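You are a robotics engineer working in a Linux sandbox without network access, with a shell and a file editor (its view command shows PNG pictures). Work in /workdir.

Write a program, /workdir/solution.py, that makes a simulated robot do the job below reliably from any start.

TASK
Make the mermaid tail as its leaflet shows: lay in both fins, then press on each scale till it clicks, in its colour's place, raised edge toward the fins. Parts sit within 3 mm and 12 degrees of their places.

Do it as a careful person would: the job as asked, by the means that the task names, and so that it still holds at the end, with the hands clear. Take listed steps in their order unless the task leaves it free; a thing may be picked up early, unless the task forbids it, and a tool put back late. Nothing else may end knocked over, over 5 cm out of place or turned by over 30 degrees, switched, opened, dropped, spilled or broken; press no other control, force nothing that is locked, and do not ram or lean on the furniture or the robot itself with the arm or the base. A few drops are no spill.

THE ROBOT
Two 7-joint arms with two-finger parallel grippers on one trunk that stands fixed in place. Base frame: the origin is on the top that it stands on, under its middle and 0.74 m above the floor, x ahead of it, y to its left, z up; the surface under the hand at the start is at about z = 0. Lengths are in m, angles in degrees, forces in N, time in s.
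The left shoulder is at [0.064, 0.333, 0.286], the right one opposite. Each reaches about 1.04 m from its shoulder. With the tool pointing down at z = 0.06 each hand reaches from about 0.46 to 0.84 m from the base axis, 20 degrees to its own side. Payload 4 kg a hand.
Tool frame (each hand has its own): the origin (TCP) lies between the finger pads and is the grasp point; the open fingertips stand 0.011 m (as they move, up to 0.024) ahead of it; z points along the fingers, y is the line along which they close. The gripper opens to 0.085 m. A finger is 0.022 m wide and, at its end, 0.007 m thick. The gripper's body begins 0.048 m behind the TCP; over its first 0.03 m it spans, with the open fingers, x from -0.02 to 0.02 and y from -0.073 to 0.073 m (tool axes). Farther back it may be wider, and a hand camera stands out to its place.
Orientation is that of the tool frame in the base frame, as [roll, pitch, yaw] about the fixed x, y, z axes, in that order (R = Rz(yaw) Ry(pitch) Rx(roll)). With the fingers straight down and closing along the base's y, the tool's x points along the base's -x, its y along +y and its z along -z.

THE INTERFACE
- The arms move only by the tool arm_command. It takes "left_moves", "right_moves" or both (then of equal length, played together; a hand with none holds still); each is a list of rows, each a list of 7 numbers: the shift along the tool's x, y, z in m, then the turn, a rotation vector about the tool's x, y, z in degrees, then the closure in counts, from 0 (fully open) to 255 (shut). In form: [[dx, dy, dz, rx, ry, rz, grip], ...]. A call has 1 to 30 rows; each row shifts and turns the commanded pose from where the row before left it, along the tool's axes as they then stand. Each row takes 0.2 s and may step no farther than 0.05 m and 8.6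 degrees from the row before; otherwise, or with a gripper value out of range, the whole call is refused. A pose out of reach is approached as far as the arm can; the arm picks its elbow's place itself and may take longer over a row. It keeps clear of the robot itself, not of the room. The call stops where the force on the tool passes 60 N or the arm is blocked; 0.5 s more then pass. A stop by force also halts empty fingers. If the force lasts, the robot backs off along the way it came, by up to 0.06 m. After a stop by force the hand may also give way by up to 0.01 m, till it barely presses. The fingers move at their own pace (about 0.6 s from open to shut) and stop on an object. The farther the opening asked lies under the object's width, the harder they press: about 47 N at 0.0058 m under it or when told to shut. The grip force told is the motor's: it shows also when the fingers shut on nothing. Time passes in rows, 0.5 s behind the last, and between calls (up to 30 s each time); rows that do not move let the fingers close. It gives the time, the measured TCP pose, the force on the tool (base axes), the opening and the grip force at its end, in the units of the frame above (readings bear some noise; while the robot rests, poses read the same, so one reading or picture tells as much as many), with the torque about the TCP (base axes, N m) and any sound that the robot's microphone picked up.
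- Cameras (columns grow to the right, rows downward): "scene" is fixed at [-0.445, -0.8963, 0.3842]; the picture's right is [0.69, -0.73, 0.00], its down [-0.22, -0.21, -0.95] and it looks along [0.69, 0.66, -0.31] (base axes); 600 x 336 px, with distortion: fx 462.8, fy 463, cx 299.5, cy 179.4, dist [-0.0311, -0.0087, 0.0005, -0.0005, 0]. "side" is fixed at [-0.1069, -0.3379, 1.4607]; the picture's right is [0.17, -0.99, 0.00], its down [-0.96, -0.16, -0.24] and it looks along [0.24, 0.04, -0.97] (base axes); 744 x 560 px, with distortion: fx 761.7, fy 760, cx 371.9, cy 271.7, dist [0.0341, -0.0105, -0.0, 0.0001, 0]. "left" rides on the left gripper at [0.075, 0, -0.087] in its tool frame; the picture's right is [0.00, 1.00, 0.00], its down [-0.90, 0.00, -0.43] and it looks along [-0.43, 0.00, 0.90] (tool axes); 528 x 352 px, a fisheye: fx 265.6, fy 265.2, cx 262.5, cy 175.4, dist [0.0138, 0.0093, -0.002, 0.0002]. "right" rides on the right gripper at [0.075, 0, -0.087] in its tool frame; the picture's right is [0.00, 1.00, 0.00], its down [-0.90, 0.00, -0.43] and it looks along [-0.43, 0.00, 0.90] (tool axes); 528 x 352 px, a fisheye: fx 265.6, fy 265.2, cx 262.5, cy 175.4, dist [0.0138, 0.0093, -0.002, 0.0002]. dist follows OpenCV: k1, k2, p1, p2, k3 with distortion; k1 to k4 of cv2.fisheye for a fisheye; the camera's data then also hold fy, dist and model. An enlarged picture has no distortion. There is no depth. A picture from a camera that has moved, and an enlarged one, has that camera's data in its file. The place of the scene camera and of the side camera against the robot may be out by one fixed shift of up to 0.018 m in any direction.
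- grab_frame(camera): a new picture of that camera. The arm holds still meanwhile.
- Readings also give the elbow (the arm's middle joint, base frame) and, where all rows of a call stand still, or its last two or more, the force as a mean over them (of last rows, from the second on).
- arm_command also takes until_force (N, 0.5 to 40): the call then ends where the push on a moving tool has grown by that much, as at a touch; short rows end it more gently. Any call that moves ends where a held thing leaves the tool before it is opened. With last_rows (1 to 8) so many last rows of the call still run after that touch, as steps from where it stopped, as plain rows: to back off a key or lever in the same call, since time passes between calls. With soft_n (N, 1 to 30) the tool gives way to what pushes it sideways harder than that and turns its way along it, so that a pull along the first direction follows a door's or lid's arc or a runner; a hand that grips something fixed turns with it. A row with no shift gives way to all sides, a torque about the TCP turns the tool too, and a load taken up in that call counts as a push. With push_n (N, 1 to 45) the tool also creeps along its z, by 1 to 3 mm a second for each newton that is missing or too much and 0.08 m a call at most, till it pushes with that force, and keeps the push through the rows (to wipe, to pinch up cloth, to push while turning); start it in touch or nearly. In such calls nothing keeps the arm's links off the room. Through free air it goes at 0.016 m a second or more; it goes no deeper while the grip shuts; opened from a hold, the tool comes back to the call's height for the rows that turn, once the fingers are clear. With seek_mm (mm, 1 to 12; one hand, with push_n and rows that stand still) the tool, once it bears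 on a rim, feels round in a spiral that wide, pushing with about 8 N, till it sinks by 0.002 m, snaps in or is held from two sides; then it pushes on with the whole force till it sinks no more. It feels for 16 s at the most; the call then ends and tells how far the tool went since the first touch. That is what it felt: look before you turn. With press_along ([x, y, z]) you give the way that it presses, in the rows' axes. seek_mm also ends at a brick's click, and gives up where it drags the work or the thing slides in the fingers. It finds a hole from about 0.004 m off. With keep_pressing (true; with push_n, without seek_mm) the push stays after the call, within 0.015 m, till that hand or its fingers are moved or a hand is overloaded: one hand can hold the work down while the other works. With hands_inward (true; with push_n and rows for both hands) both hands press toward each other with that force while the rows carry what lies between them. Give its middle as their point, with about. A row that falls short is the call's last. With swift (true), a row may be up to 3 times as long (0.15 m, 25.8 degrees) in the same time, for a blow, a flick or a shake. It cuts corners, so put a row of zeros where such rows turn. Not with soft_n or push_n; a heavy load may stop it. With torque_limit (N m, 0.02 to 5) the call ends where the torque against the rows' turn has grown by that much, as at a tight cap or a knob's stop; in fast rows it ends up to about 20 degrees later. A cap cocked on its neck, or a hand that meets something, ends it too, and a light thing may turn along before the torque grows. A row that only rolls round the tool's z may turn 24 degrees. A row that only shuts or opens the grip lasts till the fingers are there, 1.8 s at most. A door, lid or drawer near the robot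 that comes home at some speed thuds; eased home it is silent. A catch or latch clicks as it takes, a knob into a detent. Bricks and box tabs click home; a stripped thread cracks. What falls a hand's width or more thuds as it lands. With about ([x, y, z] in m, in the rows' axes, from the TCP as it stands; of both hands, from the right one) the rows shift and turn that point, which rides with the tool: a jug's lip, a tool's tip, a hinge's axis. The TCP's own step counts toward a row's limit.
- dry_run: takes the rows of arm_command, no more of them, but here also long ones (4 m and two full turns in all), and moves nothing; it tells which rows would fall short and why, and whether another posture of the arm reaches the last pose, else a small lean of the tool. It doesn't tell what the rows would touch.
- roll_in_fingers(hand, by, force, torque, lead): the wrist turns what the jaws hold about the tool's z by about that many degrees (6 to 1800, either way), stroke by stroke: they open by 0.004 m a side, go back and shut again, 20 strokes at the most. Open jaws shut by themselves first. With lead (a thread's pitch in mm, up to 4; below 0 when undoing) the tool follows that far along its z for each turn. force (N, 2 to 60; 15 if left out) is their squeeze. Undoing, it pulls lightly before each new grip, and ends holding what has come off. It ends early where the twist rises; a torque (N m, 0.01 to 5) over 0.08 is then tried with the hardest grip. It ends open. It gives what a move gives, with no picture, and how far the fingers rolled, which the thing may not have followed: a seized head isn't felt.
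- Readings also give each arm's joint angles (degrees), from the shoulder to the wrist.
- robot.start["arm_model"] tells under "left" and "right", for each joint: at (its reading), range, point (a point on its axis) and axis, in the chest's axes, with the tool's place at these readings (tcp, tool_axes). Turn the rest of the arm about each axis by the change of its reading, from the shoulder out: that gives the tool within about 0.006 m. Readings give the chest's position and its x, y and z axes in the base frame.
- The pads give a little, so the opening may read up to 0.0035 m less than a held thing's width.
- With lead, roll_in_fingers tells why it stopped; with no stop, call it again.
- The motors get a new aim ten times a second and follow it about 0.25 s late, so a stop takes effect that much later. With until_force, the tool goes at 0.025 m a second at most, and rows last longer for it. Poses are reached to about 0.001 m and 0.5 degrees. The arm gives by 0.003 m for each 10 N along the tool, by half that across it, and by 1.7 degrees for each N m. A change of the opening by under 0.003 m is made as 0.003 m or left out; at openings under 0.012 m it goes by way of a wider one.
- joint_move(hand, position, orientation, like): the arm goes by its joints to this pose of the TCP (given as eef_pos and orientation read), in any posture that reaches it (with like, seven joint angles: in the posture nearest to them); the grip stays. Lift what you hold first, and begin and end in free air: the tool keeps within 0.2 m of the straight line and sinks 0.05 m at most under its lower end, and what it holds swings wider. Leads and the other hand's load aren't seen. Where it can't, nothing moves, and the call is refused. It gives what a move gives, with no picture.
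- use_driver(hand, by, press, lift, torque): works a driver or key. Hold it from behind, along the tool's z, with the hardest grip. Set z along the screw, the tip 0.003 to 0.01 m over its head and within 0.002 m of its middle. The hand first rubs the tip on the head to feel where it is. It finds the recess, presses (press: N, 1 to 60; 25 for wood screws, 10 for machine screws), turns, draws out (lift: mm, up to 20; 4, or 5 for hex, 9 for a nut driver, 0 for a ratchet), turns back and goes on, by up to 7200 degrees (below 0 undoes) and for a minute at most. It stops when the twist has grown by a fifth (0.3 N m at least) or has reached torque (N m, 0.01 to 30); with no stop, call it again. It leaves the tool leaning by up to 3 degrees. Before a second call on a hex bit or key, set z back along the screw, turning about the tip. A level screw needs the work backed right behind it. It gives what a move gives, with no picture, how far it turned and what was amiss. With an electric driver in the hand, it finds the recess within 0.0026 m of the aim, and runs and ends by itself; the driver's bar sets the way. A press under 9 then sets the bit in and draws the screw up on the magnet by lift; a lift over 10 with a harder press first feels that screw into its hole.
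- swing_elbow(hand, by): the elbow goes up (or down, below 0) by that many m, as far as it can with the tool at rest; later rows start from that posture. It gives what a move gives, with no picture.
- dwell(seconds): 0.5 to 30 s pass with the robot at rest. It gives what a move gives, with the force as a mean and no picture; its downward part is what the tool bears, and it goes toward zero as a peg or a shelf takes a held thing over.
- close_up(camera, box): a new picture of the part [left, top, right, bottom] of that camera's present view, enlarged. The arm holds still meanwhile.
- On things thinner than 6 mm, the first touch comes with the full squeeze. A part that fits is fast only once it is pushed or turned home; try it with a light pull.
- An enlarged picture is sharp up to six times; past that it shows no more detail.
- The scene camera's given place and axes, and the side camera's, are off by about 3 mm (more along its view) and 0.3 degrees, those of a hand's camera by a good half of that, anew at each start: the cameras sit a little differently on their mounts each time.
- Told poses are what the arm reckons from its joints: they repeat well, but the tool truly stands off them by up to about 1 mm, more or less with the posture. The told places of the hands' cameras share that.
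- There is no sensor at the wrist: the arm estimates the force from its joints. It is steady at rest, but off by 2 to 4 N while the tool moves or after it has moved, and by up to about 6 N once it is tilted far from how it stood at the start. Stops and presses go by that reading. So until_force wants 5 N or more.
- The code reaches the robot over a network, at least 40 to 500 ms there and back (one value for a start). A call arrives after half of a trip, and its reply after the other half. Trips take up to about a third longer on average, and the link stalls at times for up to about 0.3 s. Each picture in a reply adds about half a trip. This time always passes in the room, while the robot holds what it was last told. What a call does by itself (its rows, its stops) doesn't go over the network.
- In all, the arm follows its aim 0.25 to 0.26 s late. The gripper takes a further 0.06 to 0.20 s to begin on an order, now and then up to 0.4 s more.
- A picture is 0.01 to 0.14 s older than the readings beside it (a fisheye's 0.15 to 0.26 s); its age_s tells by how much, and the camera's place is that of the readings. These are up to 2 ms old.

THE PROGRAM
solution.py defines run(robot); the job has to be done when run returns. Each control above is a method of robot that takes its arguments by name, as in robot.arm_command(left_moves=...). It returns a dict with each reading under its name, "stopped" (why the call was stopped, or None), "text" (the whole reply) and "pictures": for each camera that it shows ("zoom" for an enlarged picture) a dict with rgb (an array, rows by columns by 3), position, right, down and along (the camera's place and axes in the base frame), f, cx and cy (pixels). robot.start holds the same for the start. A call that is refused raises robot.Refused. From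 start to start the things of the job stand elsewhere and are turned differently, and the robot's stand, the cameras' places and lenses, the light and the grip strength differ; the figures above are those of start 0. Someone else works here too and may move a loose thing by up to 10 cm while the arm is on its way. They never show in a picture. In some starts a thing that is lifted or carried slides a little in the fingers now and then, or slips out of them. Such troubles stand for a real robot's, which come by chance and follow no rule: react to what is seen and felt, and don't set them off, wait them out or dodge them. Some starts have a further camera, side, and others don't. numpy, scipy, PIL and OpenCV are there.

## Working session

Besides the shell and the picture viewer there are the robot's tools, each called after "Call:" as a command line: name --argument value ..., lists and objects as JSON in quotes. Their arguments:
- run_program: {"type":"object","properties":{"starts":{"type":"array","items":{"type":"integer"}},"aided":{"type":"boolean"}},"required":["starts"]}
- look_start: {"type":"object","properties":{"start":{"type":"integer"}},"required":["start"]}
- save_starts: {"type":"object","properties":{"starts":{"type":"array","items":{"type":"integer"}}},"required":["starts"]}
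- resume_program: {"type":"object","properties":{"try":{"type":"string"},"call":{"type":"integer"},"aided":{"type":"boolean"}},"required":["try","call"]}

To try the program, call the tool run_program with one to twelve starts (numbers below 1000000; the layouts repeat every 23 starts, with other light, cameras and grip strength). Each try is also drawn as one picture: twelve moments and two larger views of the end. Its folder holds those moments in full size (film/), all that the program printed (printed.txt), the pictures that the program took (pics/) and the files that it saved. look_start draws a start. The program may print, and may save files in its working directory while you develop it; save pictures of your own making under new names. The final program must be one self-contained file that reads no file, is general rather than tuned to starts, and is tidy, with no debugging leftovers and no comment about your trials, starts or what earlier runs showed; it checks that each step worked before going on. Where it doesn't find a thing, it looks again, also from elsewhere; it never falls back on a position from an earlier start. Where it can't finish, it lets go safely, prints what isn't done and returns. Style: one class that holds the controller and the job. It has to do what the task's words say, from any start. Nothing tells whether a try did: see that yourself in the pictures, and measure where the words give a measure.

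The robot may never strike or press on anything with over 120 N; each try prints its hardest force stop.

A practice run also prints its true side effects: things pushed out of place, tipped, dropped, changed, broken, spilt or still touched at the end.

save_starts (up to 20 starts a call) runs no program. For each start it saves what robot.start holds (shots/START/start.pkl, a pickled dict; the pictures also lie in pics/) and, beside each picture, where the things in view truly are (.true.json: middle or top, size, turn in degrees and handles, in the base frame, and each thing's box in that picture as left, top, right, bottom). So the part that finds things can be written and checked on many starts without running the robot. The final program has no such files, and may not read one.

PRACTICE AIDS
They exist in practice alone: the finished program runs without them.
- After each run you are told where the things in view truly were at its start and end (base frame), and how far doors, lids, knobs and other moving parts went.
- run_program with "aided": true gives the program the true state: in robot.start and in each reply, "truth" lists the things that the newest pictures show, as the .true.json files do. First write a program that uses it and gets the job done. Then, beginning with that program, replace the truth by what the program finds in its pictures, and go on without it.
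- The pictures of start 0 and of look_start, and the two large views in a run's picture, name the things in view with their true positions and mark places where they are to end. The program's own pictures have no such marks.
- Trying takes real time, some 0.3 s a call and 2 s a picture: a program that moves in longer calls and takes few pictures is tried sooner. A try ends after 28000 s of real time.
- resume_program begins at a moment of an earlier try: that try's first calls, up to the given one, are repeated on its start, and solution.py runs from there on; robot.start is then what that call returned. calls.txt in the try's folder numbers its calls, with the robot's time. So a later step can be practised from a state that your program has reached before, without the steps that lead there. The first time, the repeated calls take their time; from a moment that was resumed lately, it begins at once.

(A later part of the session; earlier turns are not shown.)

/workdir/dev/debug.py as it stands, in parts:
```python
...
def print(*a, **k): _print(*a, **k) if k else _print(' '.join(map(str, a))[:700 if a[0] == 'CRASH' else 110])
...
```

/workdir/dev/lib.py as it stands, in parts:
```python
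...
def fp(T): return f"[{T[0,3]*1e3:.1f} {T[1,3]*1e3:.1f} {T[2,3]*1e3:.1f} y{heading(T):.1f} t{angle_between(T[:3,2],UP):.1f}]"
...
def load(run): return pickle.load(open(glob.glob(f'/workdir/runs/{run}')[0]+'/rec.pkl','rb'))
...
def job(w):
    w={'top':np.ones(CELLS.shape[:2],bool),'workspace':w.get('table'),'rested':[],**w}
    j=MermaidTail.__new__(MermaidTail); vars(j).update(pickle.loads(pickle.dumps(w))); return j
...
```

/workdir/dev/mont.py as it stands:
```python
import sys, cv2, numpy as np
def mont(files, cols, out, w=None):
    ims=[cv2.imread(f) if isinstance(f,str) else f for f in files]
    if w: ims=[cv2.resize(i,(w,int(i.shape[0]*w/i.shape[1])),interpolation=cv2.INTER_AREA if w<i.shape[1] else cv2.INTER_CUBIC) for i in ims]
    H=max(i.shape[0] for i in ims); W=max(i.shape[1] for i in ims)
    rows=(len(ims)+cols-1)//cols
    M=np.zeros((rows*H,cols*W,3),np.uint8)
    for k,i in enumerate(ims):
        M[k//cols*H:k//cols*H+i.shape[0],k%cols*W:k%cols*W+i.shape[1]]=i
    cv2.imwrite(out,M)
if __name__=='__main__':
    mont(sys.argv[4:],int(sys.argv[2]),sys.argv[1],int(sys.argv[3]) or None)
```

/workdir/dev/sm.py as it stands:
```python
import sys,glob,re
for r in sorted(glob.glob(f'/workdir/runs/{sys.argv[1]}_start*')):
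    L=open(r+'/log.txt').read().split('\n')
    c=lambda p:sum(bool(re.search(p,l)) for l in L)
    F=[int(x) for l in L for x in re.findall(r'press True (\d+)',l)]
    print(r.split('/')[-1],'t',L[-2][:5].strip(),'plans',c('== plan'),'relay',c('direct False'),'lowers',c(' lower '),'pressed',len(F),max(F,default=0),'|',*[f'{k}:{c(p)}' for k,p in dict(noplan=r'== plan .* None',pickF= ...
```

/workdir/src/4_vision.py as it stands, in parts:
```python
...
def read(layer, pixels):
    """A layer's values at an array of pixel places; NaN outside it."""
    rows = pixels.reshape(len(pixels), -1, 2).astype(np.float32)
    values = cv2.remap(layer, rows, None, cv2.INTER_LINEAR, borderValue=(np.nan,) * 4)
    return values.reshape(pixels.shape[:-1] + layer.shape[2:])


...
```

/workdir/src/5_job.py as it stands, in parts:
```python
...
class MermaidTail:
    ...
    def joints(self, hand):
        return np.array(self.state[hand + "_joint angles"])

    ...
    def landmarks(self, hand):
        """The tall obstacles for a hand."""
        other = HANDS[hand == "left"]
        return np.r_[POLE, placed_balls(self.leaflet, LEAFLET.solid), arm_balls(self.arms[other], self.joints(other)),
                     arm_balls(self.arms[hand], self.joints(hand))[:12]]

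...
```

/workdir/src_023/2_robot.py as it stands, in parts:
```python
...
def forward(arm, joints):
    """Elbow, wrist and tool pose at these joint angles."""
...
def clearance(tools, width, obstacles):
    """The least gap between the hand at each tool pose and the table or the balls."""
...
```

Call:
run_program --starts '[1,4,9,11,13,14]'

```text
start 1: the program ran to its end; ended at 2238 s after 1051 calls; force stops 0; side effects: none; picture: runs/024_start1/film.png
truly, at the start (base frame, m): tail form middle [0.255, -0.255, 0.01], turned -90.0 degrees; tail fin middle [0.421, -0.152, 0.005], turned -103.0 degrees; tail fin middle [0.412, -0.346, 0.005], turned -95.0 degrees; purple tail scale middle [0.315, 0.132, 0.022], turned 176.0 degrees; pink tail scale middle [0.104, -0.595, 0.01], turned 154.0 degrees; pink tail scale middle [0.1, -0.172, 0.01], turned -114.0 degrees; purple tail scale middle [0.245, 0.104, 0.022], turned -65.0 degrees; pink tail scale middle [0.427, -0.573, 0.01], turned 27.0 degrees; white tail scale middle [0.296, -0.726, 0.01], turned 33.0 degrees; pink tail scale middle [0.183, -0.585, 0.022], turned 84.0 degrees; purple tail scale middle [0.421, -0.289, 0.01], turned -23.0 degrees; pink tail scale middle [0.267, 0.032, 0.022], turned -141.0 degrees; pink tail scale middle [0.098, 0.159, 0.01], turned 108.0 degrees; purple tail scale middle [0.359, -0.477, 0.022], turned 120.0 degrees; white tail scale middle [0.441, -0.397, 0.012], turned 60.0 degrees; pink tail scale middle [0.091, 0.006, 0.01], turned 4.0 degrees
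truly, at the end (base frame, m): tail form middle [0.255, -0.255, 0.01], turned -90.0 degrees; tail fin middle [0.306, -0.361, 0.019], turned -48.0 degrees; tail fin middle [0.205, -0.36, 0.019], turned -132.0 degrees; purple tail scale middle [0.185, -0.124, 0.024], turned -90.0 degrees; pink tail scale middle [0.208, -0.158, 0.024], turned -90.0 degrees; pink tail scale middle [0.232, -0.124, 0.024], turned -91.0 degrees; purple tail scale middle [0.185, -0.192, 0.024], turned -91.0 degrees; pink tail scale middle [0.279, -0.192, 0.024], turned -90.0 degrees; white tail scale middle [0.255, -0.158, 0.024], turned -91.0 degrees; pink tail scale middle [0.232, -0.192, 0.024], turned -91.0 degrees; purple tail scale middle [0.326, -0.124, 0.024], turned -90.0 degrees; pink tail scale middle [0.255, -0.226, 0.024], turned -91.0 degrees; pink tail scale middle [0.302, -0.158, 0.024], turned -90.0 degrees; purple tail scale middle [0.255, -0.294, 0.024], turned -89.0 degrees; white tail scale middle [0.208, -0.226, 0.024], turned -85.0 degrees; pink tail scale middle [0.279, -0.124, 0.024], turned -90.0 degrees
laid 19 1783s real

start 4: the program ran to its end; ended at 2411 s after 1104 calls; force stops 0; side effects: none; picture: runs/024_start4/film.png
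truly, at the start (base frame, m): tail form middle [0.222, 0.104, 0.01], turned -100.0 degrees; tail fin middle [0.477, 0.211, 0.005], turned -124.0 degrees; tail fin middle [0.469, -0.021, 0.005], turned -98.0 degrees; purple tail scale middle [0.476, 0.311, 0.01], turned 158.0 degrees; pink tail scale middle [0.291, -0.376, 0.01], turned -91.0 degrees; pink tail scale middle [0.143, 0.461, 0.01], turned 41.0 degrees; purple tail scale middle [0.186, 0.375, 0.011], turned -48.0 degrees; pink tail scale middle [0.499, -0.152, 0.01], turned -10.0 degrees; white tail scale middle [0.175, -0.367, 0.01], turned 117.0 degrees; pink tail scale middle [0.15, -0.194, 0.01], turned 24.0 degrees; purple tail scale middle [0.435, 0.08, 0.01], turned 75.0 degrees; pink tail scale middle [0.379, 0.489, 0.022], turned 61.0 degrees; pink tail scale middle [0.226, 0.54, 0.011], turned 37.0 degrees; purple tail scale middle [0.433, -0.233, 0.012], turned -21.0 degrees; white tail scale middle [0.388, -0.126, 0.022], turned -43.0 degrees; pink tail scale middle [0.484, 0.165, 0.011], turned -68.0 degrees
truly, at the end (base frame, m): tail form middle [0.222, 0.104, 0.01], turned -100.0 degrees; tail fin middle [0.154, 0.01, 0.019], turned -142.0 degrees; tail fin middle [0.253, -0.008, 0.019], turned -58.0 degrees; purple tail scale middle [0.164, 0.179, 0.024], turned -100.0 degrees; pink tail scale middle [0.285, 0.192, 0.024], turned -98.0 degrees; pink tail scale middle [0.222, 0.237, 0.024], turned -100.0 degrees; purple tail scale middle [0.176, 0.246, 0.024], turned -101.0 degrees; pink tail scale middle [0.21, 0.17, 0.024], turned -101.0 degrees; white tail scale middle [0.274, 0.125, 0.024], turned -101.0 degrees; pink tail scale middle [0.193, 0.208, 0.024], turned -100.0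 degrees; purple tail scale middle [0.315, 0.221, 0.024], turned -101.0 degrees; pink tail scale middle [0.268, 0.229, 0.024], turned -101.0 degrees; pink tail scale middle [0.256, 0.162, 0.024], turned -100.0 degrees; purple tail scale middle [0.303, 0.154, 0.024], turned -100.0 degrees; white tail scale middle [0.181, 0.141, 0.024], turned -100.0 degrees; pink tail scale middle [0.227, 0.133, 0.024], turned -101.0 degrees
laid 19 1982s real

start 9: the program ran to its end; ended at 2333 s after 1126 calls; force stops 0; side effects: none; picture: runs/024_start9/film.png
truly, at the start (base frame, m): tail form middle [0.265, -0.026, 0.01], turned -93.0 degrees; tail fin middle [0.465, 0.13, 0.005], turned -90.0 degrees; tail fin middle [0.483, -0.443, 0.005], turned 71.0 degrees; purple tail scale middle [0.428, 0.137, 0.012], turned 164.0 degrees; pink tail scale middle [0.466, -0.402, 0.011], turned 140.0 degrees; pink tail scale middle [0.453, -0.036, 0.01], turned -106.0 degrees; purple tail scale middle [0.453, 0.216, 0.01], turned 152.0 degrees; pink tail scale middle [0.187, -0.411, 0.011], turned 79.0 degrees; white tail scale middle [0.419, -0.294, 0.01], turned -162.0 degrees; pink tail scale middle [0.391, -0.49, 0.01], turned -175.0 degrees; purple tail scale middle [0.28, -0.461, 0.01], turned -79.0 degrees; pink tail scale middle [0.157, 0.196, 0.01], turned 25.0 degrees; pink tail scale middle [0.381, 0.446, 0.01], turned 127.0 degrees; purple tail scale middle [0.471, -0.156, 0.01], turned -159.0 degrees; white tail scale middle [0.17, -0.313, 0.01], turned 137.0 degrees; pink tail scale middle [0.206, 0.389, 0.022], turned 133.0 degrees
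truly, at the end (base frame, m): tail form middle [0.265, -0.026, 0.01], turned -93.0 degrees; tail fin middle [0.309, -0.134, 0.019], turned -52.0 degrees; tail fin middle [0.209, -0.129, 0.019], turned -135.0 degrees; purple tail scale middle [0.343, 0.1, 0.024], turned -94.0 degrees; pink tail scale middle [0.246, 0.038, 0.024], turned -94.0 degrees; pink tail scale middle [0.296, 0.103, 0.024], turned -93.0 degrees; purple tail scale middle [0.263, -0.065, 0.024], turned -93.0 degrees; pink tail scale middle [0.318, 0.068, 0.024], turned -95.0 degrees; white tail scale middle [0.242, -0.03, 0.024], turned -93.0 degrees; pink tail scale middle [0.224, 0.073, 0.024], turned -94.0 degrees; purple tail scale middle [0.203, 0.109, 0.024], turned -94.0 degrees; pink tail scale middle [0.293, 0.035, 0.024], turned -94.0 degrees; pink tail scale middle [0.25, 0.106, 0.024], turned -94.0 degrees; purple tail scale middle [0.199, 0.041, 0.024], turned -94.0 degrees; white tail scale middle [0.314, 0.0, 0.024], turned -93.0 degrees; pink tail scale middle [0.267, 0.003, 0.024], turned -94.0 degrees
laid 19 1930s real

start 11: the program ran to its end; ended at 2145 s after 1084 calls; force stops 0; side effects: none; picture: runs/024_start11/film.png
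truly, at the start (base frame, m): tail form middle [0.305, -0.205, 0.01], turned -90.0 degrees; tail fin middle [0.533, 0.099, 0.005], turned 57.0 degrees; tail fin middle [0.466, -0.188, 0.005], turned -102.0 degrees; purple tail scale middle [0.131, 0.169, 0.01], turned 109.0 degrees; pink tail scale middle [0.484, -0.508, 0.01], turned 161.0 degrees; pink tail scale middle [0.245, 0.263, 0.011], turned 180.0 degrees; purple tail scale middle [0.384, 0.272, 0.01], turned 161.0 degrees; pink tail scale middle [0.129, -0.602, 0.01], turned -48.0 degrees; white tail scale middle [0.337, -0.685, 0.01], turned 65.0 degrees; pink tail scale middle [0.158, -0.313, 0.01], turned -3.0 degrees; purple tail scale middle [0.336, -0.424, 0.022], turned -170.0 degrees; pink tail scale middle [0.16, 0.043, 0.01], turned -142.0 degrees; pink tail scale middle [0.366, 0.191, 0.022], turned -132.0 degrees; purple tail scale middle [0.139, -0.401, 0.01], turned -3.0 degrees; white tail scale middle [0.478, -0.59, 0.01], turned 68.0 degrees; pink tail scale middle [0.164, -0.221, 0.01], turned 72.0 degrees
truly, at the end (base frame, m): tail form middle [0.305, -0.205, 0.01], turned -90.0 degrees; tail fin middle [0.255, -0.31, 0.019], turned -132.0 degrees; tail fin middle [0.356, -0.31, 0.019], turned -48.0 degrees; purple tail scale middle [0.235, -0.142, 0.024], turned -90.0 degrees; pink tail scale middle [0.329, -0.142, 0.024], turned -90.0 degrees; pink tail scale middle [0.305, -0.176, 0.024], turned -90.0 degrees; purple tail scale middle [0.235, -0.074, 0.024], turned -90.0 degrees; pink tail scale middle [0.258, -0.108, 0.024], turned -91.0 degrees; white tail scale middle [0.329, -0.21, 0.024], turned -91.0 degrees; pink tail scale middle [0.329, -0.074, 0.024], turned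 -91.0 degrees; purple tail scale middle [0.305, -0.244, 0.024], turned -91.0 degrees; pink tail scale middle [0.282, -0.142, 0.024], turned -90.0 degrees; pink tail scale middle [0.282, -0.074, 0.024], turned -90.0 degrees; purple tail scale middle [0.376, -0.074, 0.024], turned -93.0 degrees; white tail scale middle [0.281, -0.21, 0.024], turned -89.0 degrees; pink tail scale middle [0.352, -0.108, 0.024], turned -91.0 degrees
laid 19 1778s real

start 13: the program ran to its end; ended at 2546 s after 1147 calls; force stops 0; side effects: none; picture: runs/024_start13/film.png
truly, at the start (base frame, m): tail form middle [0.305, -0.005, 0.01], turned -90.0 degrees; tail fin middle [0.502, 0.075, 0.005], turned -96.0 degrees; tail fin middle [0.582, -0.225, 0.005], turned -110.0 degrees; purple tail scale middle [0.531, 0.032, 0.01], turned -85.0 degrees; pink tail scale middle [0.27, -0.387, 0.022], turned -90.0 degrees; pink tail scale middle [0.134, 0.205, 0.01], turned -37.0 degrees; purple tail scale middle [0.372, 0.326, 0.022], turned 147.0 degrees; pink tail scale middle [0.314, -0.455, 0.01], turned -63.0 degrees; white tail scale middle [0.389, -0.221, 0.022], turned -97.0 degrees; pink tail scale middle [0.456, -0.466, 0.01], turned -174.0 degrees; purple tail scale middle [0.383, -0.306, 0.022], turned -97.0 degrees; pink tail scale middle [0.375, 0.436, 0.012], turned 51.0 degrees; pink tail scale middle [0.231, 0.482, 0.01], turned 150.0 degrees; purple tail scale middle [0.473, -0.064, 0.01], turned -65.0 degrees; white tail scale middle [0.154, -0.172, 0.01], turned 153.0 degrees; pink tail scale middle [0.415, 0.205, 0.016], turned -69.0 degrees
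truly, at the end (base frame, m): tail form middle [0.305, -0.005, 0.01], turned -90.0 degrees; tail fin middle [0.356, -0.11, 0.019], turned -48.0 degrees; tail fin middle [0.255, -0.11, 0.019], turned -132.0 degrees; purple tail scale middle [0.305, -0.044, 0.024], turned -89.0 degrees; pink tail scale middle [0.329, 0.058, 0.024], turned -90.0 degrees; pink tail scale middle [0.282, 0.126, 0.024], turned -90.0 degrees; purple tail scale middle [0.376, 0.058, 0.024], turned -91.0 degrees; pink tail scale middle [0.329, 0.126, 0.024], turned -89.0 degrees; white tail scale middle [0.305, 0.092, 0.024], turned -91.0 degrees; pink tail scale middle [0.282, 0.058, 0.024], turned -91.0 degrees; purple tail scale middle [0.235, 0.058, 0.024], turned -91.0 degrees; pink tail scale middle [0.305, 0.024, 0.024], turned -89.0 degrees; pink tail scale middle [0.258, 0.092, 0.024], turned -91.0 degrees; purple tail scale middle [0.376, 0.126, 0.024], turned -90.0 degrees; white tail scale middle [0.258, 0.024, 0.024], turned -90.0 degrees; pink tail scale middle [0.352, 0.092, 0.024], turned -91.0 degrees
laid 19 2079s real

start 14: the program ran to its end; ended at 2777 s after 1365 calls; force stops 0; side effects: none; picture: runs/024_start14/film.png
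truly, at the start (base frame, m): tail form middle [0.259, 0.102, 0.01], turned -91.0 degrees; tail fin middle [0.48, 0.258, 0.005], turned -83.0 degrees; tail fin middle [0.44, 0.052, 0.005], turned -69.0 degrees; purple tail scale middle [0.387, 0.396, 0.022], turned -155.0 degrees; pink tail scale middle [0.461, -0.224, 0.01], turned 159.0 degrees; pink tail scale middle [0.47, 0.26, 0.02], turned 113.0 degrees; purple tail scale middle [0.357, 0.307, 0.011], turned -160.0 degrees; pink tail scale middle [0.278, -0.313, 0.022], turned -32.0 degrees; white tail scale middle [0.297, -0.386, 0.01], turned 172.0 degrees; pink tail scale middle [0.133, -0.242, 0.01], turned -142.0 degrees; purple tail scale middle [0.447, 0.037, 0.02], turned 110.0 degrees; pink tail scale middle [0.465, 0.487, 0.01], turned -127.0 degrees; pink tail scale middle [0.248, 0.586, 0.01], turned -29.0 degrees; purple tail scale middle [0.187, -0.136, 0.011], turned 63.0 degrees; white tail scale middle [0.459, -0.332, 0.01], turned -108.0 degrees; pink tail scale middle [0.421, 0.134, 0.01], turned -27.0 degrees
truly, at the end (base frame, m): tail form middle [0.259, 0.102, 0.01], turned -91.0 degrees; tail fin middle [0.207, -0.002, 0.019], turned -133.0 degrees; tail fin middle [0.307, -0.004, 0.019], turned -49.0 degrees; purple tail scale middle [0.19, 0.167, 0.024], turned -92.0 degrees; pink tail scale middle [0.284, 0.164, 0.024], turned -92.0 degrees; pink tail scale middle [0.237, 0.165, 0.024], turned -92.0 degrees; purple tail scale middle [0.192, 0.235, 0.024], turned -92.0 degrees; pink tail scale middle [0.214, 0.2, 0.024], turned -90.0 degrees; white tail scale middle [0.236, 0.097, 0.024], turned -92.0 degrees; pink tail scale middle [0.286, 0.232, 0.024], turned -92.0 degrees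; purple tail scale middle [0.258, 0.063, 0.024], turned -92.0 degrees; pink tail scale middle [0.309, 0.198, 0.024], turned -93.0 degrees; pink tail scale middle [0.239, 0.233, 0.024], turned -91.0 degrees; purple tail scale middle [0.331, 0.163, 0.024], turned -93.0 degrees; white tail scale middle [0.261, 0.199, 0.024], turned -92.0 degrees; pink tail scale middle [0.26, 0.131, 0.024], turned -92.0 degrees
laid 19 2319s real
```

```bash
cd /workdir && python3 dev/sm.py 024; grep -h "TRIAL\|REFIND\|form .* FAILED" runs/024_start*/log.txt | grep -v "TRIAL invert " | cut -c1-190
```

```text
024_start1 t 1779 plans 25 relay 6 lowers 29 pressed 17 43 | holdF:4 formF:2 travF:1 refused:4 odd:1
024_start11 t 1772 plans 25 relay 4 lowers 31 pressed 17 42 | pickF:2 holdF:1 formF:2 travF:6 refused:12 left:3 search:5 heard:1 odd:1
024_start13 t 2073 plans 30 relay 10 lowers 33 pressed 17 39 | pickF:2 holdF:5 formF:2 refused:1 odd:2
024_start14 t 2316 plans 37 relay 5 lowers 44 pressed 17 44 | pickF:1 holdF:4 formF:2 travF:13 refused:4 search:1 odd:1
024_start4 t 1976 plans 27 relay 7 lowers 29 pressed 17 39 | pickF:1 holdF:4 formF:2 travF:1 refused:8 odd:2
024_start9 t 1924 plans 28 relay 8 lowers 30 pressed 17 40 | pickF:1 holdF:4 formF:2 travF:1 refused:8 odd:1
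  537  TRIAL inverted parts ['white[266.9 -734.4 15.8 y29.1 t166.0]0.99', 'purple[420.0 -134.7 15.8 y-89.9 t166.0]0.99', 'pink[399.5 -274.1 15.8 y91.4 t166.0]0.94'] missing 0
  649  TRIAL offset [254.5 -254.8 -0.0 y-90.0 t0.0]
  673  form 99 FAILED [249.5 -259.8 -0.0 y-90.0 t0.0]
  673  REFIND
  999  TRIAL offset [254.2 -256.2 -0.0 y-90.3 t0.0]
 1028  form 138 FAILED [266.2 -252.2 -0.0 y-88.3 t0.0]
 1028  REFIND
  428  TRIAL inverted parts [] missing 0
  544  TRIAL offset [304.7 -205.1 -0.0 y-90.1 t0.0]
  638  form 103 FAILED [299.7 -210.1 -0.0 y-90.1 t0.0]
  638  REFIND
  974  TRIAL offset [304.5 -204.7 -0.0 y-90.2 t0.0]
  999  form 141 FAILED [316.5 -200.7 -0.0 y-88.2 t0.0]
  999  REFIND
  539  TRIAL inverted parts ['white[480.2 -331.6 15.8 y78.4 t166.0]0.98', 'purple[446.7 -53.0 15.8 y-59.3 t166.0]0.99', 'pink[478.7 108.3 15.8 y-84.8 t166.0]0.93'] missing 0
  654  TRIAL offset [304.8 -4.3 -0.0 y-90.0 t0.0]
  681  form 99 FAILED [299.8 -9.3 -0.0 y-90.0 t0.0]
  681  REFIND
 1068  TRIAL offset [304.7 -4.8 -0.0 y-90.1 t0.0]
 1107  form 141 FAILED [316.7 -0.8 -0.0 y-88.1 t0.0]
 1107  REFIND
  497  TRIAL inverted parts ['white[458.8 -351.8 15.8 y90.5 t166.0]0.98', 'purple[439.8 235.6 15.8 y-92.0 t166.0]0.99'] missing 0
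  611  TRIAL offset [259.3 102.3 -0.0 y-91.5 t0.0]
  637  form 100 FAILED [254.2 97.5 -0.0 y-91.5 t0.0]
  637  REFIND
 1527  TRIAL offset [259.0 101.6 -0.0 y-91.5 t0.0]
 1554  form 204 FAILED [271.1 105.3 -0.0 y-89.5 t0.0]
 1554  REFIND
  509  TRIAL inverted parts ['white[444.1 206.5 15.8 y60.6 t166.0]0.83', 'purple[463.8 89.7 15.8 y-151.4 t166.0]0.99', 'pink[381.8 4.7 15.8 y58.8 t166.0]0.96'] missing 0
  650  TRIAL offset [222.1 104.9 -0.0 y-100.4 t0.0]
  678  form 99 FAILED [216.3 100.9 -0.0 y-100.4 t0.0]
  678  REFIND
 1059  TRIAL offset [221.4 104.6 -0.0 y-100.3 t0.0]
 1090  form 142 FAILED [234.0 106.4 -0.0 y-98.3 t0.0]
 1090  REFIND
  504  TRIAL inverted parts ['white[479.1 123.5 15.8 y-87.0 t166.0]0.95', 'purple[475.7 -466.9 15.8 y-118.3 t166.0]0.98', 'pink[476.3 -53.7 15.8 y124.4 t166.0]0.92'] missing 0
  613  TRIAL offset [265.5 -26.1 -0.0 y-93.3 t0.0]
  642  form 98 FAILED [260.3 -30.8 -0.0 y-93.3 t0.0]
  642  REFIND
 1047  TRIAL offset [265.5 -25.8 -0.0 y-93.2 t0.0]
 1074  form 146 FAILED [277.7 -22.4 -0.0 y-91.2 t0.0]
 1074  REFIND
```

```bash
cd /workdir && awk '$1>700 && $1<1530' runs/024_start14/log.txt | grep -v " form \| stock \| # .*snap\|release at" | tr -s ' ' | cut -c1-175 | head -110
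```

```text
 702 pick True 0.0502
 714 hold 109 True [ 0.1 -1. -0. ] [0.7 0. 0. ]
 722 lower 0.9 err [-1.3 0. ] F [-1.2 -0.5 2.3]
 730 lies [-0.5 0.3 0. ] [-0. -0. -0.]
 752 press True 39 N
 752 == plan 8 call 471 pink scale 2 of row 3 right pink[422.2 133.9 0.0 y-26.6 t0.0]1.00 cost 204 direct True closing 0 lean 0 slant 14 0.5s
 770 pick True 0.0502
 778 hold 115 True [ 0.6 -0.5 -0. ] [-0. 0. -0.]
 784 lower 1.2 err [0.2 0.1] F [-0.4 -3.2 4.8]
 792 lies [-0.5 0.1 0. ] [-0. -0. 0.4]
 804 press True 27 N
 805 == plan 9 call 506 white scale 3 of row 3 left white[166.8 412.9 0.0 y-7.3 t0.0]0.98 cost 329 direct True closing 0 lean 36 slant 38 0.3s
 825 pick True 0.0502
 836 hold 121 True [ 0.4 -1.3 -0. ] [-0.1 1.5 -0.1]
 844 lower 3.3 err [-0.2 0.4] F [ 1.5 -1.4 0.9]
 848 lower 4.5 err [ 0.4 -0.8] F [ 0.8 -1.3 1.6]
 852 lower 4.6 err [-1. 0.5] F [-1.4 -0.6 2.7]
 856 lower 5.5 err [ 1.2 -0.7] F [1.8 0.1 0.7]
 860 lower 1.3 err [0.8 0.4] F [1.4 0.5 1.5]
 874 lies [-0.8 0.1 0. ] [-0. -0. -0.7]
 886 press True 26 N
 887 == plan 10 call 550 purple scale 1 of row 4 right purple[358.5 308.7 2.4 y-159.6 t18.7]0.96 cost 224 direct True closing 0 lean 8 slant 3 0.2s
 913 pick True 0.0502
 914 TRAVEL FAILED right [ 66.6 63.9 3.2 28. -0.9 87.2 -133.3] [ 82.2 49.8 0. 68.6 9.8 74.8 -86.4]
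 916 REFUSED it found no way there; nothing moved {'hand': 'right', 'position': [0.5045957864734212, 0.29736380151629394, 0.10999999999999999], 'orientation': [165.86790155849
 933 hold 127 True [0.6 0.4 0.1] [-0. 0. 0.]
 940 lower -0.1 err [0.5 0.8] F [ 0.4 -0.4 4. ]
 949 lies [-0.1 -0.1 0. ] [-0. -0. 0.2]
 949 == plan 11 call 578 purple scale 1 of row 4 right purple[520.0 319.9 0.0 y30.2 t0.0]1.00 cost 192 direct True closing 0 lean 8 slant 16 0.2s
 963 pick True 0.0502
 965 TRAVEL FAILED right [53.7 61.9 -0.3 34.6 -1.7 67.5 67.7] [ 82.2 49.8 0. 68.6 9.8 74.8 -86.4]
 977 hold 132 True [ 0.7 -0.3 -0.1] [-0. 0. 0.]
 983 lower 0.4 err [0.6 0.1] F [-1.5 -0.9 5. ]
 992 lies [-0.7 0.2 -0. ] [ 0. -0. -0.5]
 992 == plan 12 call 603 purple scale 1 of row 4 right purple[460.2 140.7 0.0 y-90.5 t0.0]1.00 cost 192 direct True closing 0 lean 8 slant 16 0.2s
 1006 pick True 0.0502
 1008 TRAVEL FAILED right [ 58.6 58.4 -0.3 42.3 14.3 87.5 -59.8] [ 82.2 49.8 0. 68.6 9.8 74.8 -86.4]
 1016 hold 137 True [ 0.7 0.4 -0. ] [ 0.4 2.8 -0.4]
 1024 lower 0.4 err [0.7 0.5] F [-0.9 -1.5 3.4]
 1033 lies [-1.2 0.5 0. ] [-0. -0. 0.5]
 1033 == plan 13 call 628 purple scale 1 of row 4 right purple[480.5 -118.8 0.0 y-89.5 t0.0]0.99 cost 193 direct True closing 0 lean 8 slant 16 0.2s
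 1045 pick True 0.0502
 1047 TRAVEL FAILED right [ 40.3 33. 0.2 94.5 19.1 56.8 -49.9] [ 82.2 49.8 0. 68.6 9.8 74.8 -86.4]
 1054 hold 142 True [ 0.5 0.1 -0. ] [-0.1 0. 0. ]
 1060 lower 0.1 err [ 0.2 -0.2] F [-1. -0.5 4.2]
 1069 lies [-0.7 -0. 0. ] [ 0. -0. -0.]
 1069 == plan 14 call 653 purple scale 1 of row 4 right purple[340.6 -399.6 0.0 y-150.0 t0.0]1.00 cost 192 direct True closing 0 lean 8 slant 16 0.2s
 1083 pick True 0.0502
 1084 TRAVEL FAILED right [ 6. 18.4 1.9 120.5 16.4 51.3 -74.4] [ 82.2 49.8 0. 68.6 9.8 74.8 -86.4]
 1092 hold 147 True [0.5 0.6 0. ] [-0.2 0. 0. ]
 1100 lower 0.0 err [-0.3 -0. ] F [ 1.9 -1. 5.2]
 1109 lies [-0.2 -0.1 -0. ] [ 0. -0. -0.1]
 1109 == plan 15 call 678 purple scale 1 of row 4 right purple[280.2 -400.2 0.0 y119.9 t0.0]1.00 cost 193 direct True closing 0 lean 8 slant 16 0.2s
 1123 pick True 0.0502
 1125 TRAVEL FAILED right [ -21.2 18.6 1.4 120.1 -2.9 57.1 -124.4] [ 82.2 49.8 0. 68.6 9.8 74.8 -86.4]
 1131 hold 152 True [0.6 0.5 0.1] [-0.3 0.1 0. ]
 1137 lower 0.4 err [0.2 0.3] F [ 1.4 -0.7 4.4]
 1146 lies [ 0. -0.6 -0. ] [-0. -0. 0.]
 1146 == plan 16 call 703 purple scale 1 of row 4 right purple[280.5 -399.6 0.0 y120.0 t0.0]1.00 cost 193 direct True closing 0 lean 8 slant 16 0.2s
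 1160 pick True 0.0502
 1161 TRAVEL FAILED right [ -22.4 18.8 -0.2 120.1 -2.7 57.2 -125.3] [ 82.2 49.8 0. 68.6 9.8 74.8 -86.4]
 1167 hold 157 True [0.5 0.8 0. ] [0.4 0. 0. ]
 1174 lower 0.1 err [0.1 1. ] F [1.5 0.7 3.6]
 1182 lies [ 0.7 -0.8 -0. ] [-0. -0. 0.]
 1182 == plan 17 call 728 purple scale 1 of row 4 right purple[340.8 -399.3 0.0 y90.0 t0.0]1.00 cost 192 direct True closing 0 lean 8 slant 16 0.2s
 1194 pick True 0.0502
 1196 TRAVEL FAILED right [ -26.3 22.1 0.5 114.2 -10.4 57.8 -145.4] [ 82.2 49.8 0. 68.6 9.8 74.8 -86.4]
 1202 hold 162 True [ 0.6 0.2 -0.1] [0.4 0. 0. ]
 1207 lower -0.2 err [-0.7 -0. ] F [ 3.5 -0.3 5. ]
 1214 lies [-0.6 0.5 -0. ] [-0. -0. 0.1]
 1214 == plan 18 call 753 purple scale 1 of row 4 right purple[399.5 -380.6 0.0 y90.1 t0.0]1.00 cost 192 direct True closing 0 lean 8 slant 16 0.2s
 1228 pick True 0.0502
 1229 TRAVEL FAILED right [ -18. 27. 3.9 105.8 -13.1 60.8 -149.8] [ 82.2 49.8 0. 68.6 9.8 74.8 -86.4]
 1236 hold 167 True [0.6 0.8 0. ] [ 0.1 -0.1 -0. ]
 1242 lower -0.1 err [-0.5 0.6] F [ 2.7 -1. 3.7]
 1250 lies [ 0.6 -0.4 0. ] [ 0. -0. 0.3]
 1250 == plan 19 call 778 purple scale 1 of row 4 right purple[480.1 -119.2 0.0 y120.3 t0.0]0.99 cost 193 direct True closing 0 lean 8 slant 16 0.2s
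 1263 pick True 0.0502
 1265 TRAVEL FAILED right [ 16.9 39.8 1. 81.1 -12.7 70.9 -159.4] [ 82.2 49.8 0. 68.6 9.8 74.8 -86.4]
 1283 hold 172 True [0.5 0.6 0.1] [-0.1 0. 0. ]
 1289 lower -0.0 err [0.6 0.8] F [ 1.6 -1.5 4.2]
 1298 lies [ 0.5 -0.7 0. ] [-0. -0. -0.2]
 1298 == plan 20 call 803 purple scale 1 of row 4 right purple[460.8 20.1 0.0 y59.8 t0.0]0.99 cost 193 direct True closing 0 lean 8 slant 16 0.2s
 1312 pick True 0.0502
 1315 TRAVEL FAILED right [ 29.5 31.5 -1.3 97.4 -19.1 44.4 133.3] [ 82.2 49.8 0. 68.6 9.8 74.8 -86.4]
 1320 hold 177 True [ 0.6 0.8 -0.2] [-0.1 -0. 0. ]
 1326 lower -0.0 err [-0.1 0.5] F [ 2.5 -0.8 2.8]
 1335 lies [-0.2 -0.2 0. ] [-0. -0. 0.1]
 1335 == plan 21 call 828 purple scale 1 of row 4 right purple[400.2 119.8 0.0 y90.1 t0.0]0.99 cost 193 direct True closing 0 lean 8 slant 16 0.2s
 1350 pick True 0.0502
 1352 TRAVEL FAILED right [ 39.6 38.7 -3.2 83.6 -16.7 55.4 148.2] [ 82.2 49.8 0. 68.6 9.8 74.8 -86.4]
 1364 hold 182 True [0.5 0.5 0. ] [0.1 0. 0. ]
 1370 lower 0.2 err [ 0.5 -0.3] F [ 1.1 -2.2 3.2]
 1376 lies [-0. -0.1 0. ] [ 0. -0. -0.3]
 1376 == plan 22 call 853 purple scale 1 of row 4 right purple[439.9 80.0 0.0 y-60.3 t0.0]1.00 cost 192 direct True closing 0 lean 8 slant 16 0.2s
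 1388 pick True 0.0502
 1390 TRAVEL FAILED right [ 58.9 40.8 0.4 79.2 18.1 60.8 -37. ] [ 82.2 49.8 0. 68.6 9.8 74.8 -86.4]
 1399 hold 187 True [0.6 0.4 0. ] [-0.1 0. 0. ]
 1406 lower -0.0 err [-0.3 -0.3] F [1.2 0.1 3.4]
 1414 lies [-0.1 -0.1 0. ] [ 0. -0. 0.4]
 1414 == plan 23 call 878 purple scale 1 of row 4 left purple[386.6 395.5 12.0 y-155.2 t0.0]0.88 cost 303 direct True closing 0 lean 26 slant 29 0.3s
 1433 pick True 0.0502
 1441 hold 193 True [ 0.1 -0.4 -0. ] [ 0.5 0. -0. ]
 1447 lower 1.2 err [-0.7 0.4] F [-1.2 0.1 2.4]
 1455 lies [-0.7 0.2 0. ] [-0. -0. 0.]
 1472 press True 15 N
 1472 == plan 24 call 913 pink scale 2 of row 4 right pink[405.6 -48.5 0.0 y-89.9 t0.0]1.00 cost 204 direct True closing 0 lean 0 slant 14 0.4s
 1488 pick True 0.0502
 1496 hold 199 True [ 0.5 0.4 -0. ] [-0.2 0.7 0.2]
 1502 lower 1.3 err [ 0.5 -0.1] F [ 1.1 -1.4 5. ]
```

```bash
cd /workdir && cat > dev/c10.py <<'E'
exec(open('/workdir/dev/lib.py').read())
d=load('024_start14'); n,name,w=d['worlds'][13]; j=job(w)
goal=np.array([82.2,49.8,0,68.6,9.8,74.8,-86.4]); arm=j.arms['right']
T=forward(arm,goal)[2]; print(fp(T), j.parked, j.joints('left'), j.arms['left'].shoulder)
ob=j.landmarks('right'); g=np.array([clearance(T,0.038,o[None]) for o in ob]); print(g.min(), ob[g.argmin()], g.argmin(), len(ob))
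E
python3 dev/c10.py;  grep -v " form \| stock \| # .*snap\|release at\|lies\|press True" runs/024_start11/log.txt | awk '$1>280 && $1<650' | tr -s ' ' | cut -c1-165 | head -60
```

```text
[181.1 187.7 110.4 y0.4 t164.0] {'left'} [-62.1   9.8   4.   91.4  -0.9  78.9   6.7] [0.06 0.33 0.29]
-0.004703074991703034 [0.07 0.34 0.36 0.06] 1479 1525
 305 TRIAL invert white ('white[478.1 -590.2 0.0 y67.8 t0.0]1.00', np.float64(536.1785865317504))
 321 pick FAILED 0.0532
 321 SEARCH NEAR [ 509.1 -513.8 110. ]
 331 TRIAL invert purple ('purple[139.4 -400.8 0.0 y-3.6 t0.0]1.00', np.float64(540.523444676749))
 357 pick FAILED 0.0532
 357 SEARCH NEAR [ 62.3 -478.8 129.7]
 369 TRIAL invert pink ('pink[365.8 191.5 12.0 y-132.1 t0.0]1.00', np.float64(536.5528341867894))
 393 pick True 0.0436
 396 TRAVEL FAILED right [ 74.1 27.2 5.3 125.7 132.4 17.8 27.6] [ 84.4 71.5 0. 46. 50.7 93.7 -126. ]
 397 REFUSED it found no way there; nothing moved {'hand': 'right', 'position': [0.3329665537604169, 0.22000000000000122, 0.11000000000000007], 'orientation': [-179.
 397 REFUSED it found no way there; nothing moved {'hand': 'right', 'position': [0.06580796575019693, 0.00014888624428537148, 0.23999999999999988], 'orientation': [1
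 398 REFUSED it found no way there; nothing moved {'hand': 'right', 'position': [0.5397472335786613, 0.053127370849174585, 0.11000000000000007], 'orientation': [-179
 398 REFUSED it found no way there; nothing moved {'hand': 'right', 'position': [0.2047062293540854, -0.03321930746233219, 0.23999999999999988], 'orientation': [180.
 399 TRAVEL FAILED right [ 87.8 22.3 23.1 123.6 121.2 7.4 38.4] [ 88.8 56.6 0. 84.2 69.3 65. -135.8]
 400 REFUSED it found no way there; nothing moved {'hand': 'right', 'position': [0.37296655376041726, 0.1800000000000011, 0.10999999999999993], 'orientation': [-179.
 401 REFUSED it found no way there; nothing moved {'hand': 'right', 'position': [0.09209279816370854, -0.001364234124808976, 0.23999999999999988], 'orientation': [18
 401 REFUSED it found no way there; nothing moved {'hand': 'right', 'position': [0.22788890535121314, -0.045699110420309934, 0.23999999999999988], 'orientation': [17
 404 REFUSED it found no way there; nothing moved {'hand': 'right', 'position': [0.37296655376041726, 0.1800000000000011, 0.10999999999999993], 'orientation': [-179.
 404 TRAVEL FAILED right [ 61.3 22.2 20.9 123.4 114.4 8. 45.1] [ 84.2 53.5 0. 92.9 75.3 60.7 -140.9]
 405 REFUSED it found no way there; nothing moved {'hand': 'right', 'position': [0.39266530035054775, 0.1735167231197927, 0.10999999999999999], 'orientation': [-179.
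 405 REFUSED it found no way there; nothing moved {'hand': 'right', 'position': [0.11346254813415542, -0.004159468206116927, 0.23999999999999988], 'orientation': [17
 406 REFUSED it found no way there; nothing moved {'hand': 'right', 'position': [0.24607515918785458, -0.057263699421133185, 0.23999999999999988], 'orientation': [18
 406 REFUSED it found no way there; nothing moved {'hand': 'right', 'position': [0.2173964609212204, -0.039754565473830335, 0.23999999999999988], 'orientation': [-17
 406 TRAVEL FAILED right [ 61.3 22.2 20.9 123.4 114.4 8. 45.1] [ 80.5 66.4 0. 58.5 52.7 86.5 -129.7]
 410 hold 73 FAILED [-0. 0. 0.] [-0. -0. 0.]
 415 lower -0.1 err [0.4 0.2] F [2.4 2.3 3.5]
 428 TRIAL inverted parts [] missing 0
 429 == plan 2 call 284 purple scale 1 of row 1 right purple[335.8 -424.1 12.0 y-169.7 t0.0]0.97 cost 169 direct True closing 0 lean 0 slant 14 0.7s
 447 pick True 0.05
 455 hold 80 True [ 0.4 0.8 -0. ] [0.2 0. 0. ]
 460 lower 1.4 err [-0.6 -0.1] F [0.5 0.1 2.5]
 480 == plan 3 call 318 white scale 1 of row 2 right white[478.6 -589.7 0.0 y67.5 t0.0]1.00 cost 210 direct True closing 0 lean 0 slant 14 0.7s
 495 pick True 0.05
 504 hold 86 True [ 0.6 -0.9 0. ] [ 0.9 -2.7 -0.8]
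 509 lower 4.0 err [0.3 0.1] F [ 0.4 -0.5 1. ]
 512 lower 4.0 err [-0.3 -0.1] F [-0.4 -2. 0.7]
 516 lower 4.0 err [-0.4 0.4] F [-0.1 -1.1 1.1]
 520 lower 4.0 err [-0.1 0.1] F [ 0.7 -1.6 1. ]
 524 lower -0.1 err [-0.2 -0.1] F [ 0.7 -2.4 4.9]
 544 TRIAL offset [304.7 -205.1 -0.0 y-90.1 t0.0]
 545 == plan 4 call 359 white scale 2 of row 2 right white[352.7 65.0 12.0 y-142.5 t0.0]0.99 cost 185 direct True closing 0 lean 8 slant 16 0.8s
 558 pick True 0.05
 561 # 371 743.3 ['stopped (right hand): the held thing left the tool']
 561 TRAVEL FAILED right [ 35.4 33.7 -0.5 103.2 2.7 58.9 -54.3] [ 33.2 27.2 0. 116.3 9.1 51.3 -41. ]
 562 SEARCH NEAR [ 360.7 -124.2 108.3]
 578 == plan 5 call 385 white scale 2 of row 2 right white[337.1 -685.0 0.0 y65.3 t0.0]0.99 cost 197 direct True closing 180 lean 8 slant 16 0.6s
 599 # 397 797.0 ['stopped in row 8 (right hand): the held thing left the tool']
 599 pick True 0.038
 599 SEARCH NEAR [ 316.4 -700.9 106.9]
 614 == plan 6 call 410 white scale 2 of row 2 right white[312.7 -684.1 0.0 y56.1 t0.0]1.00 cost 195 direct True closing 180 lean 8 slant 16 0.6s
 629 pick True 0.05
 638 REFIND
```

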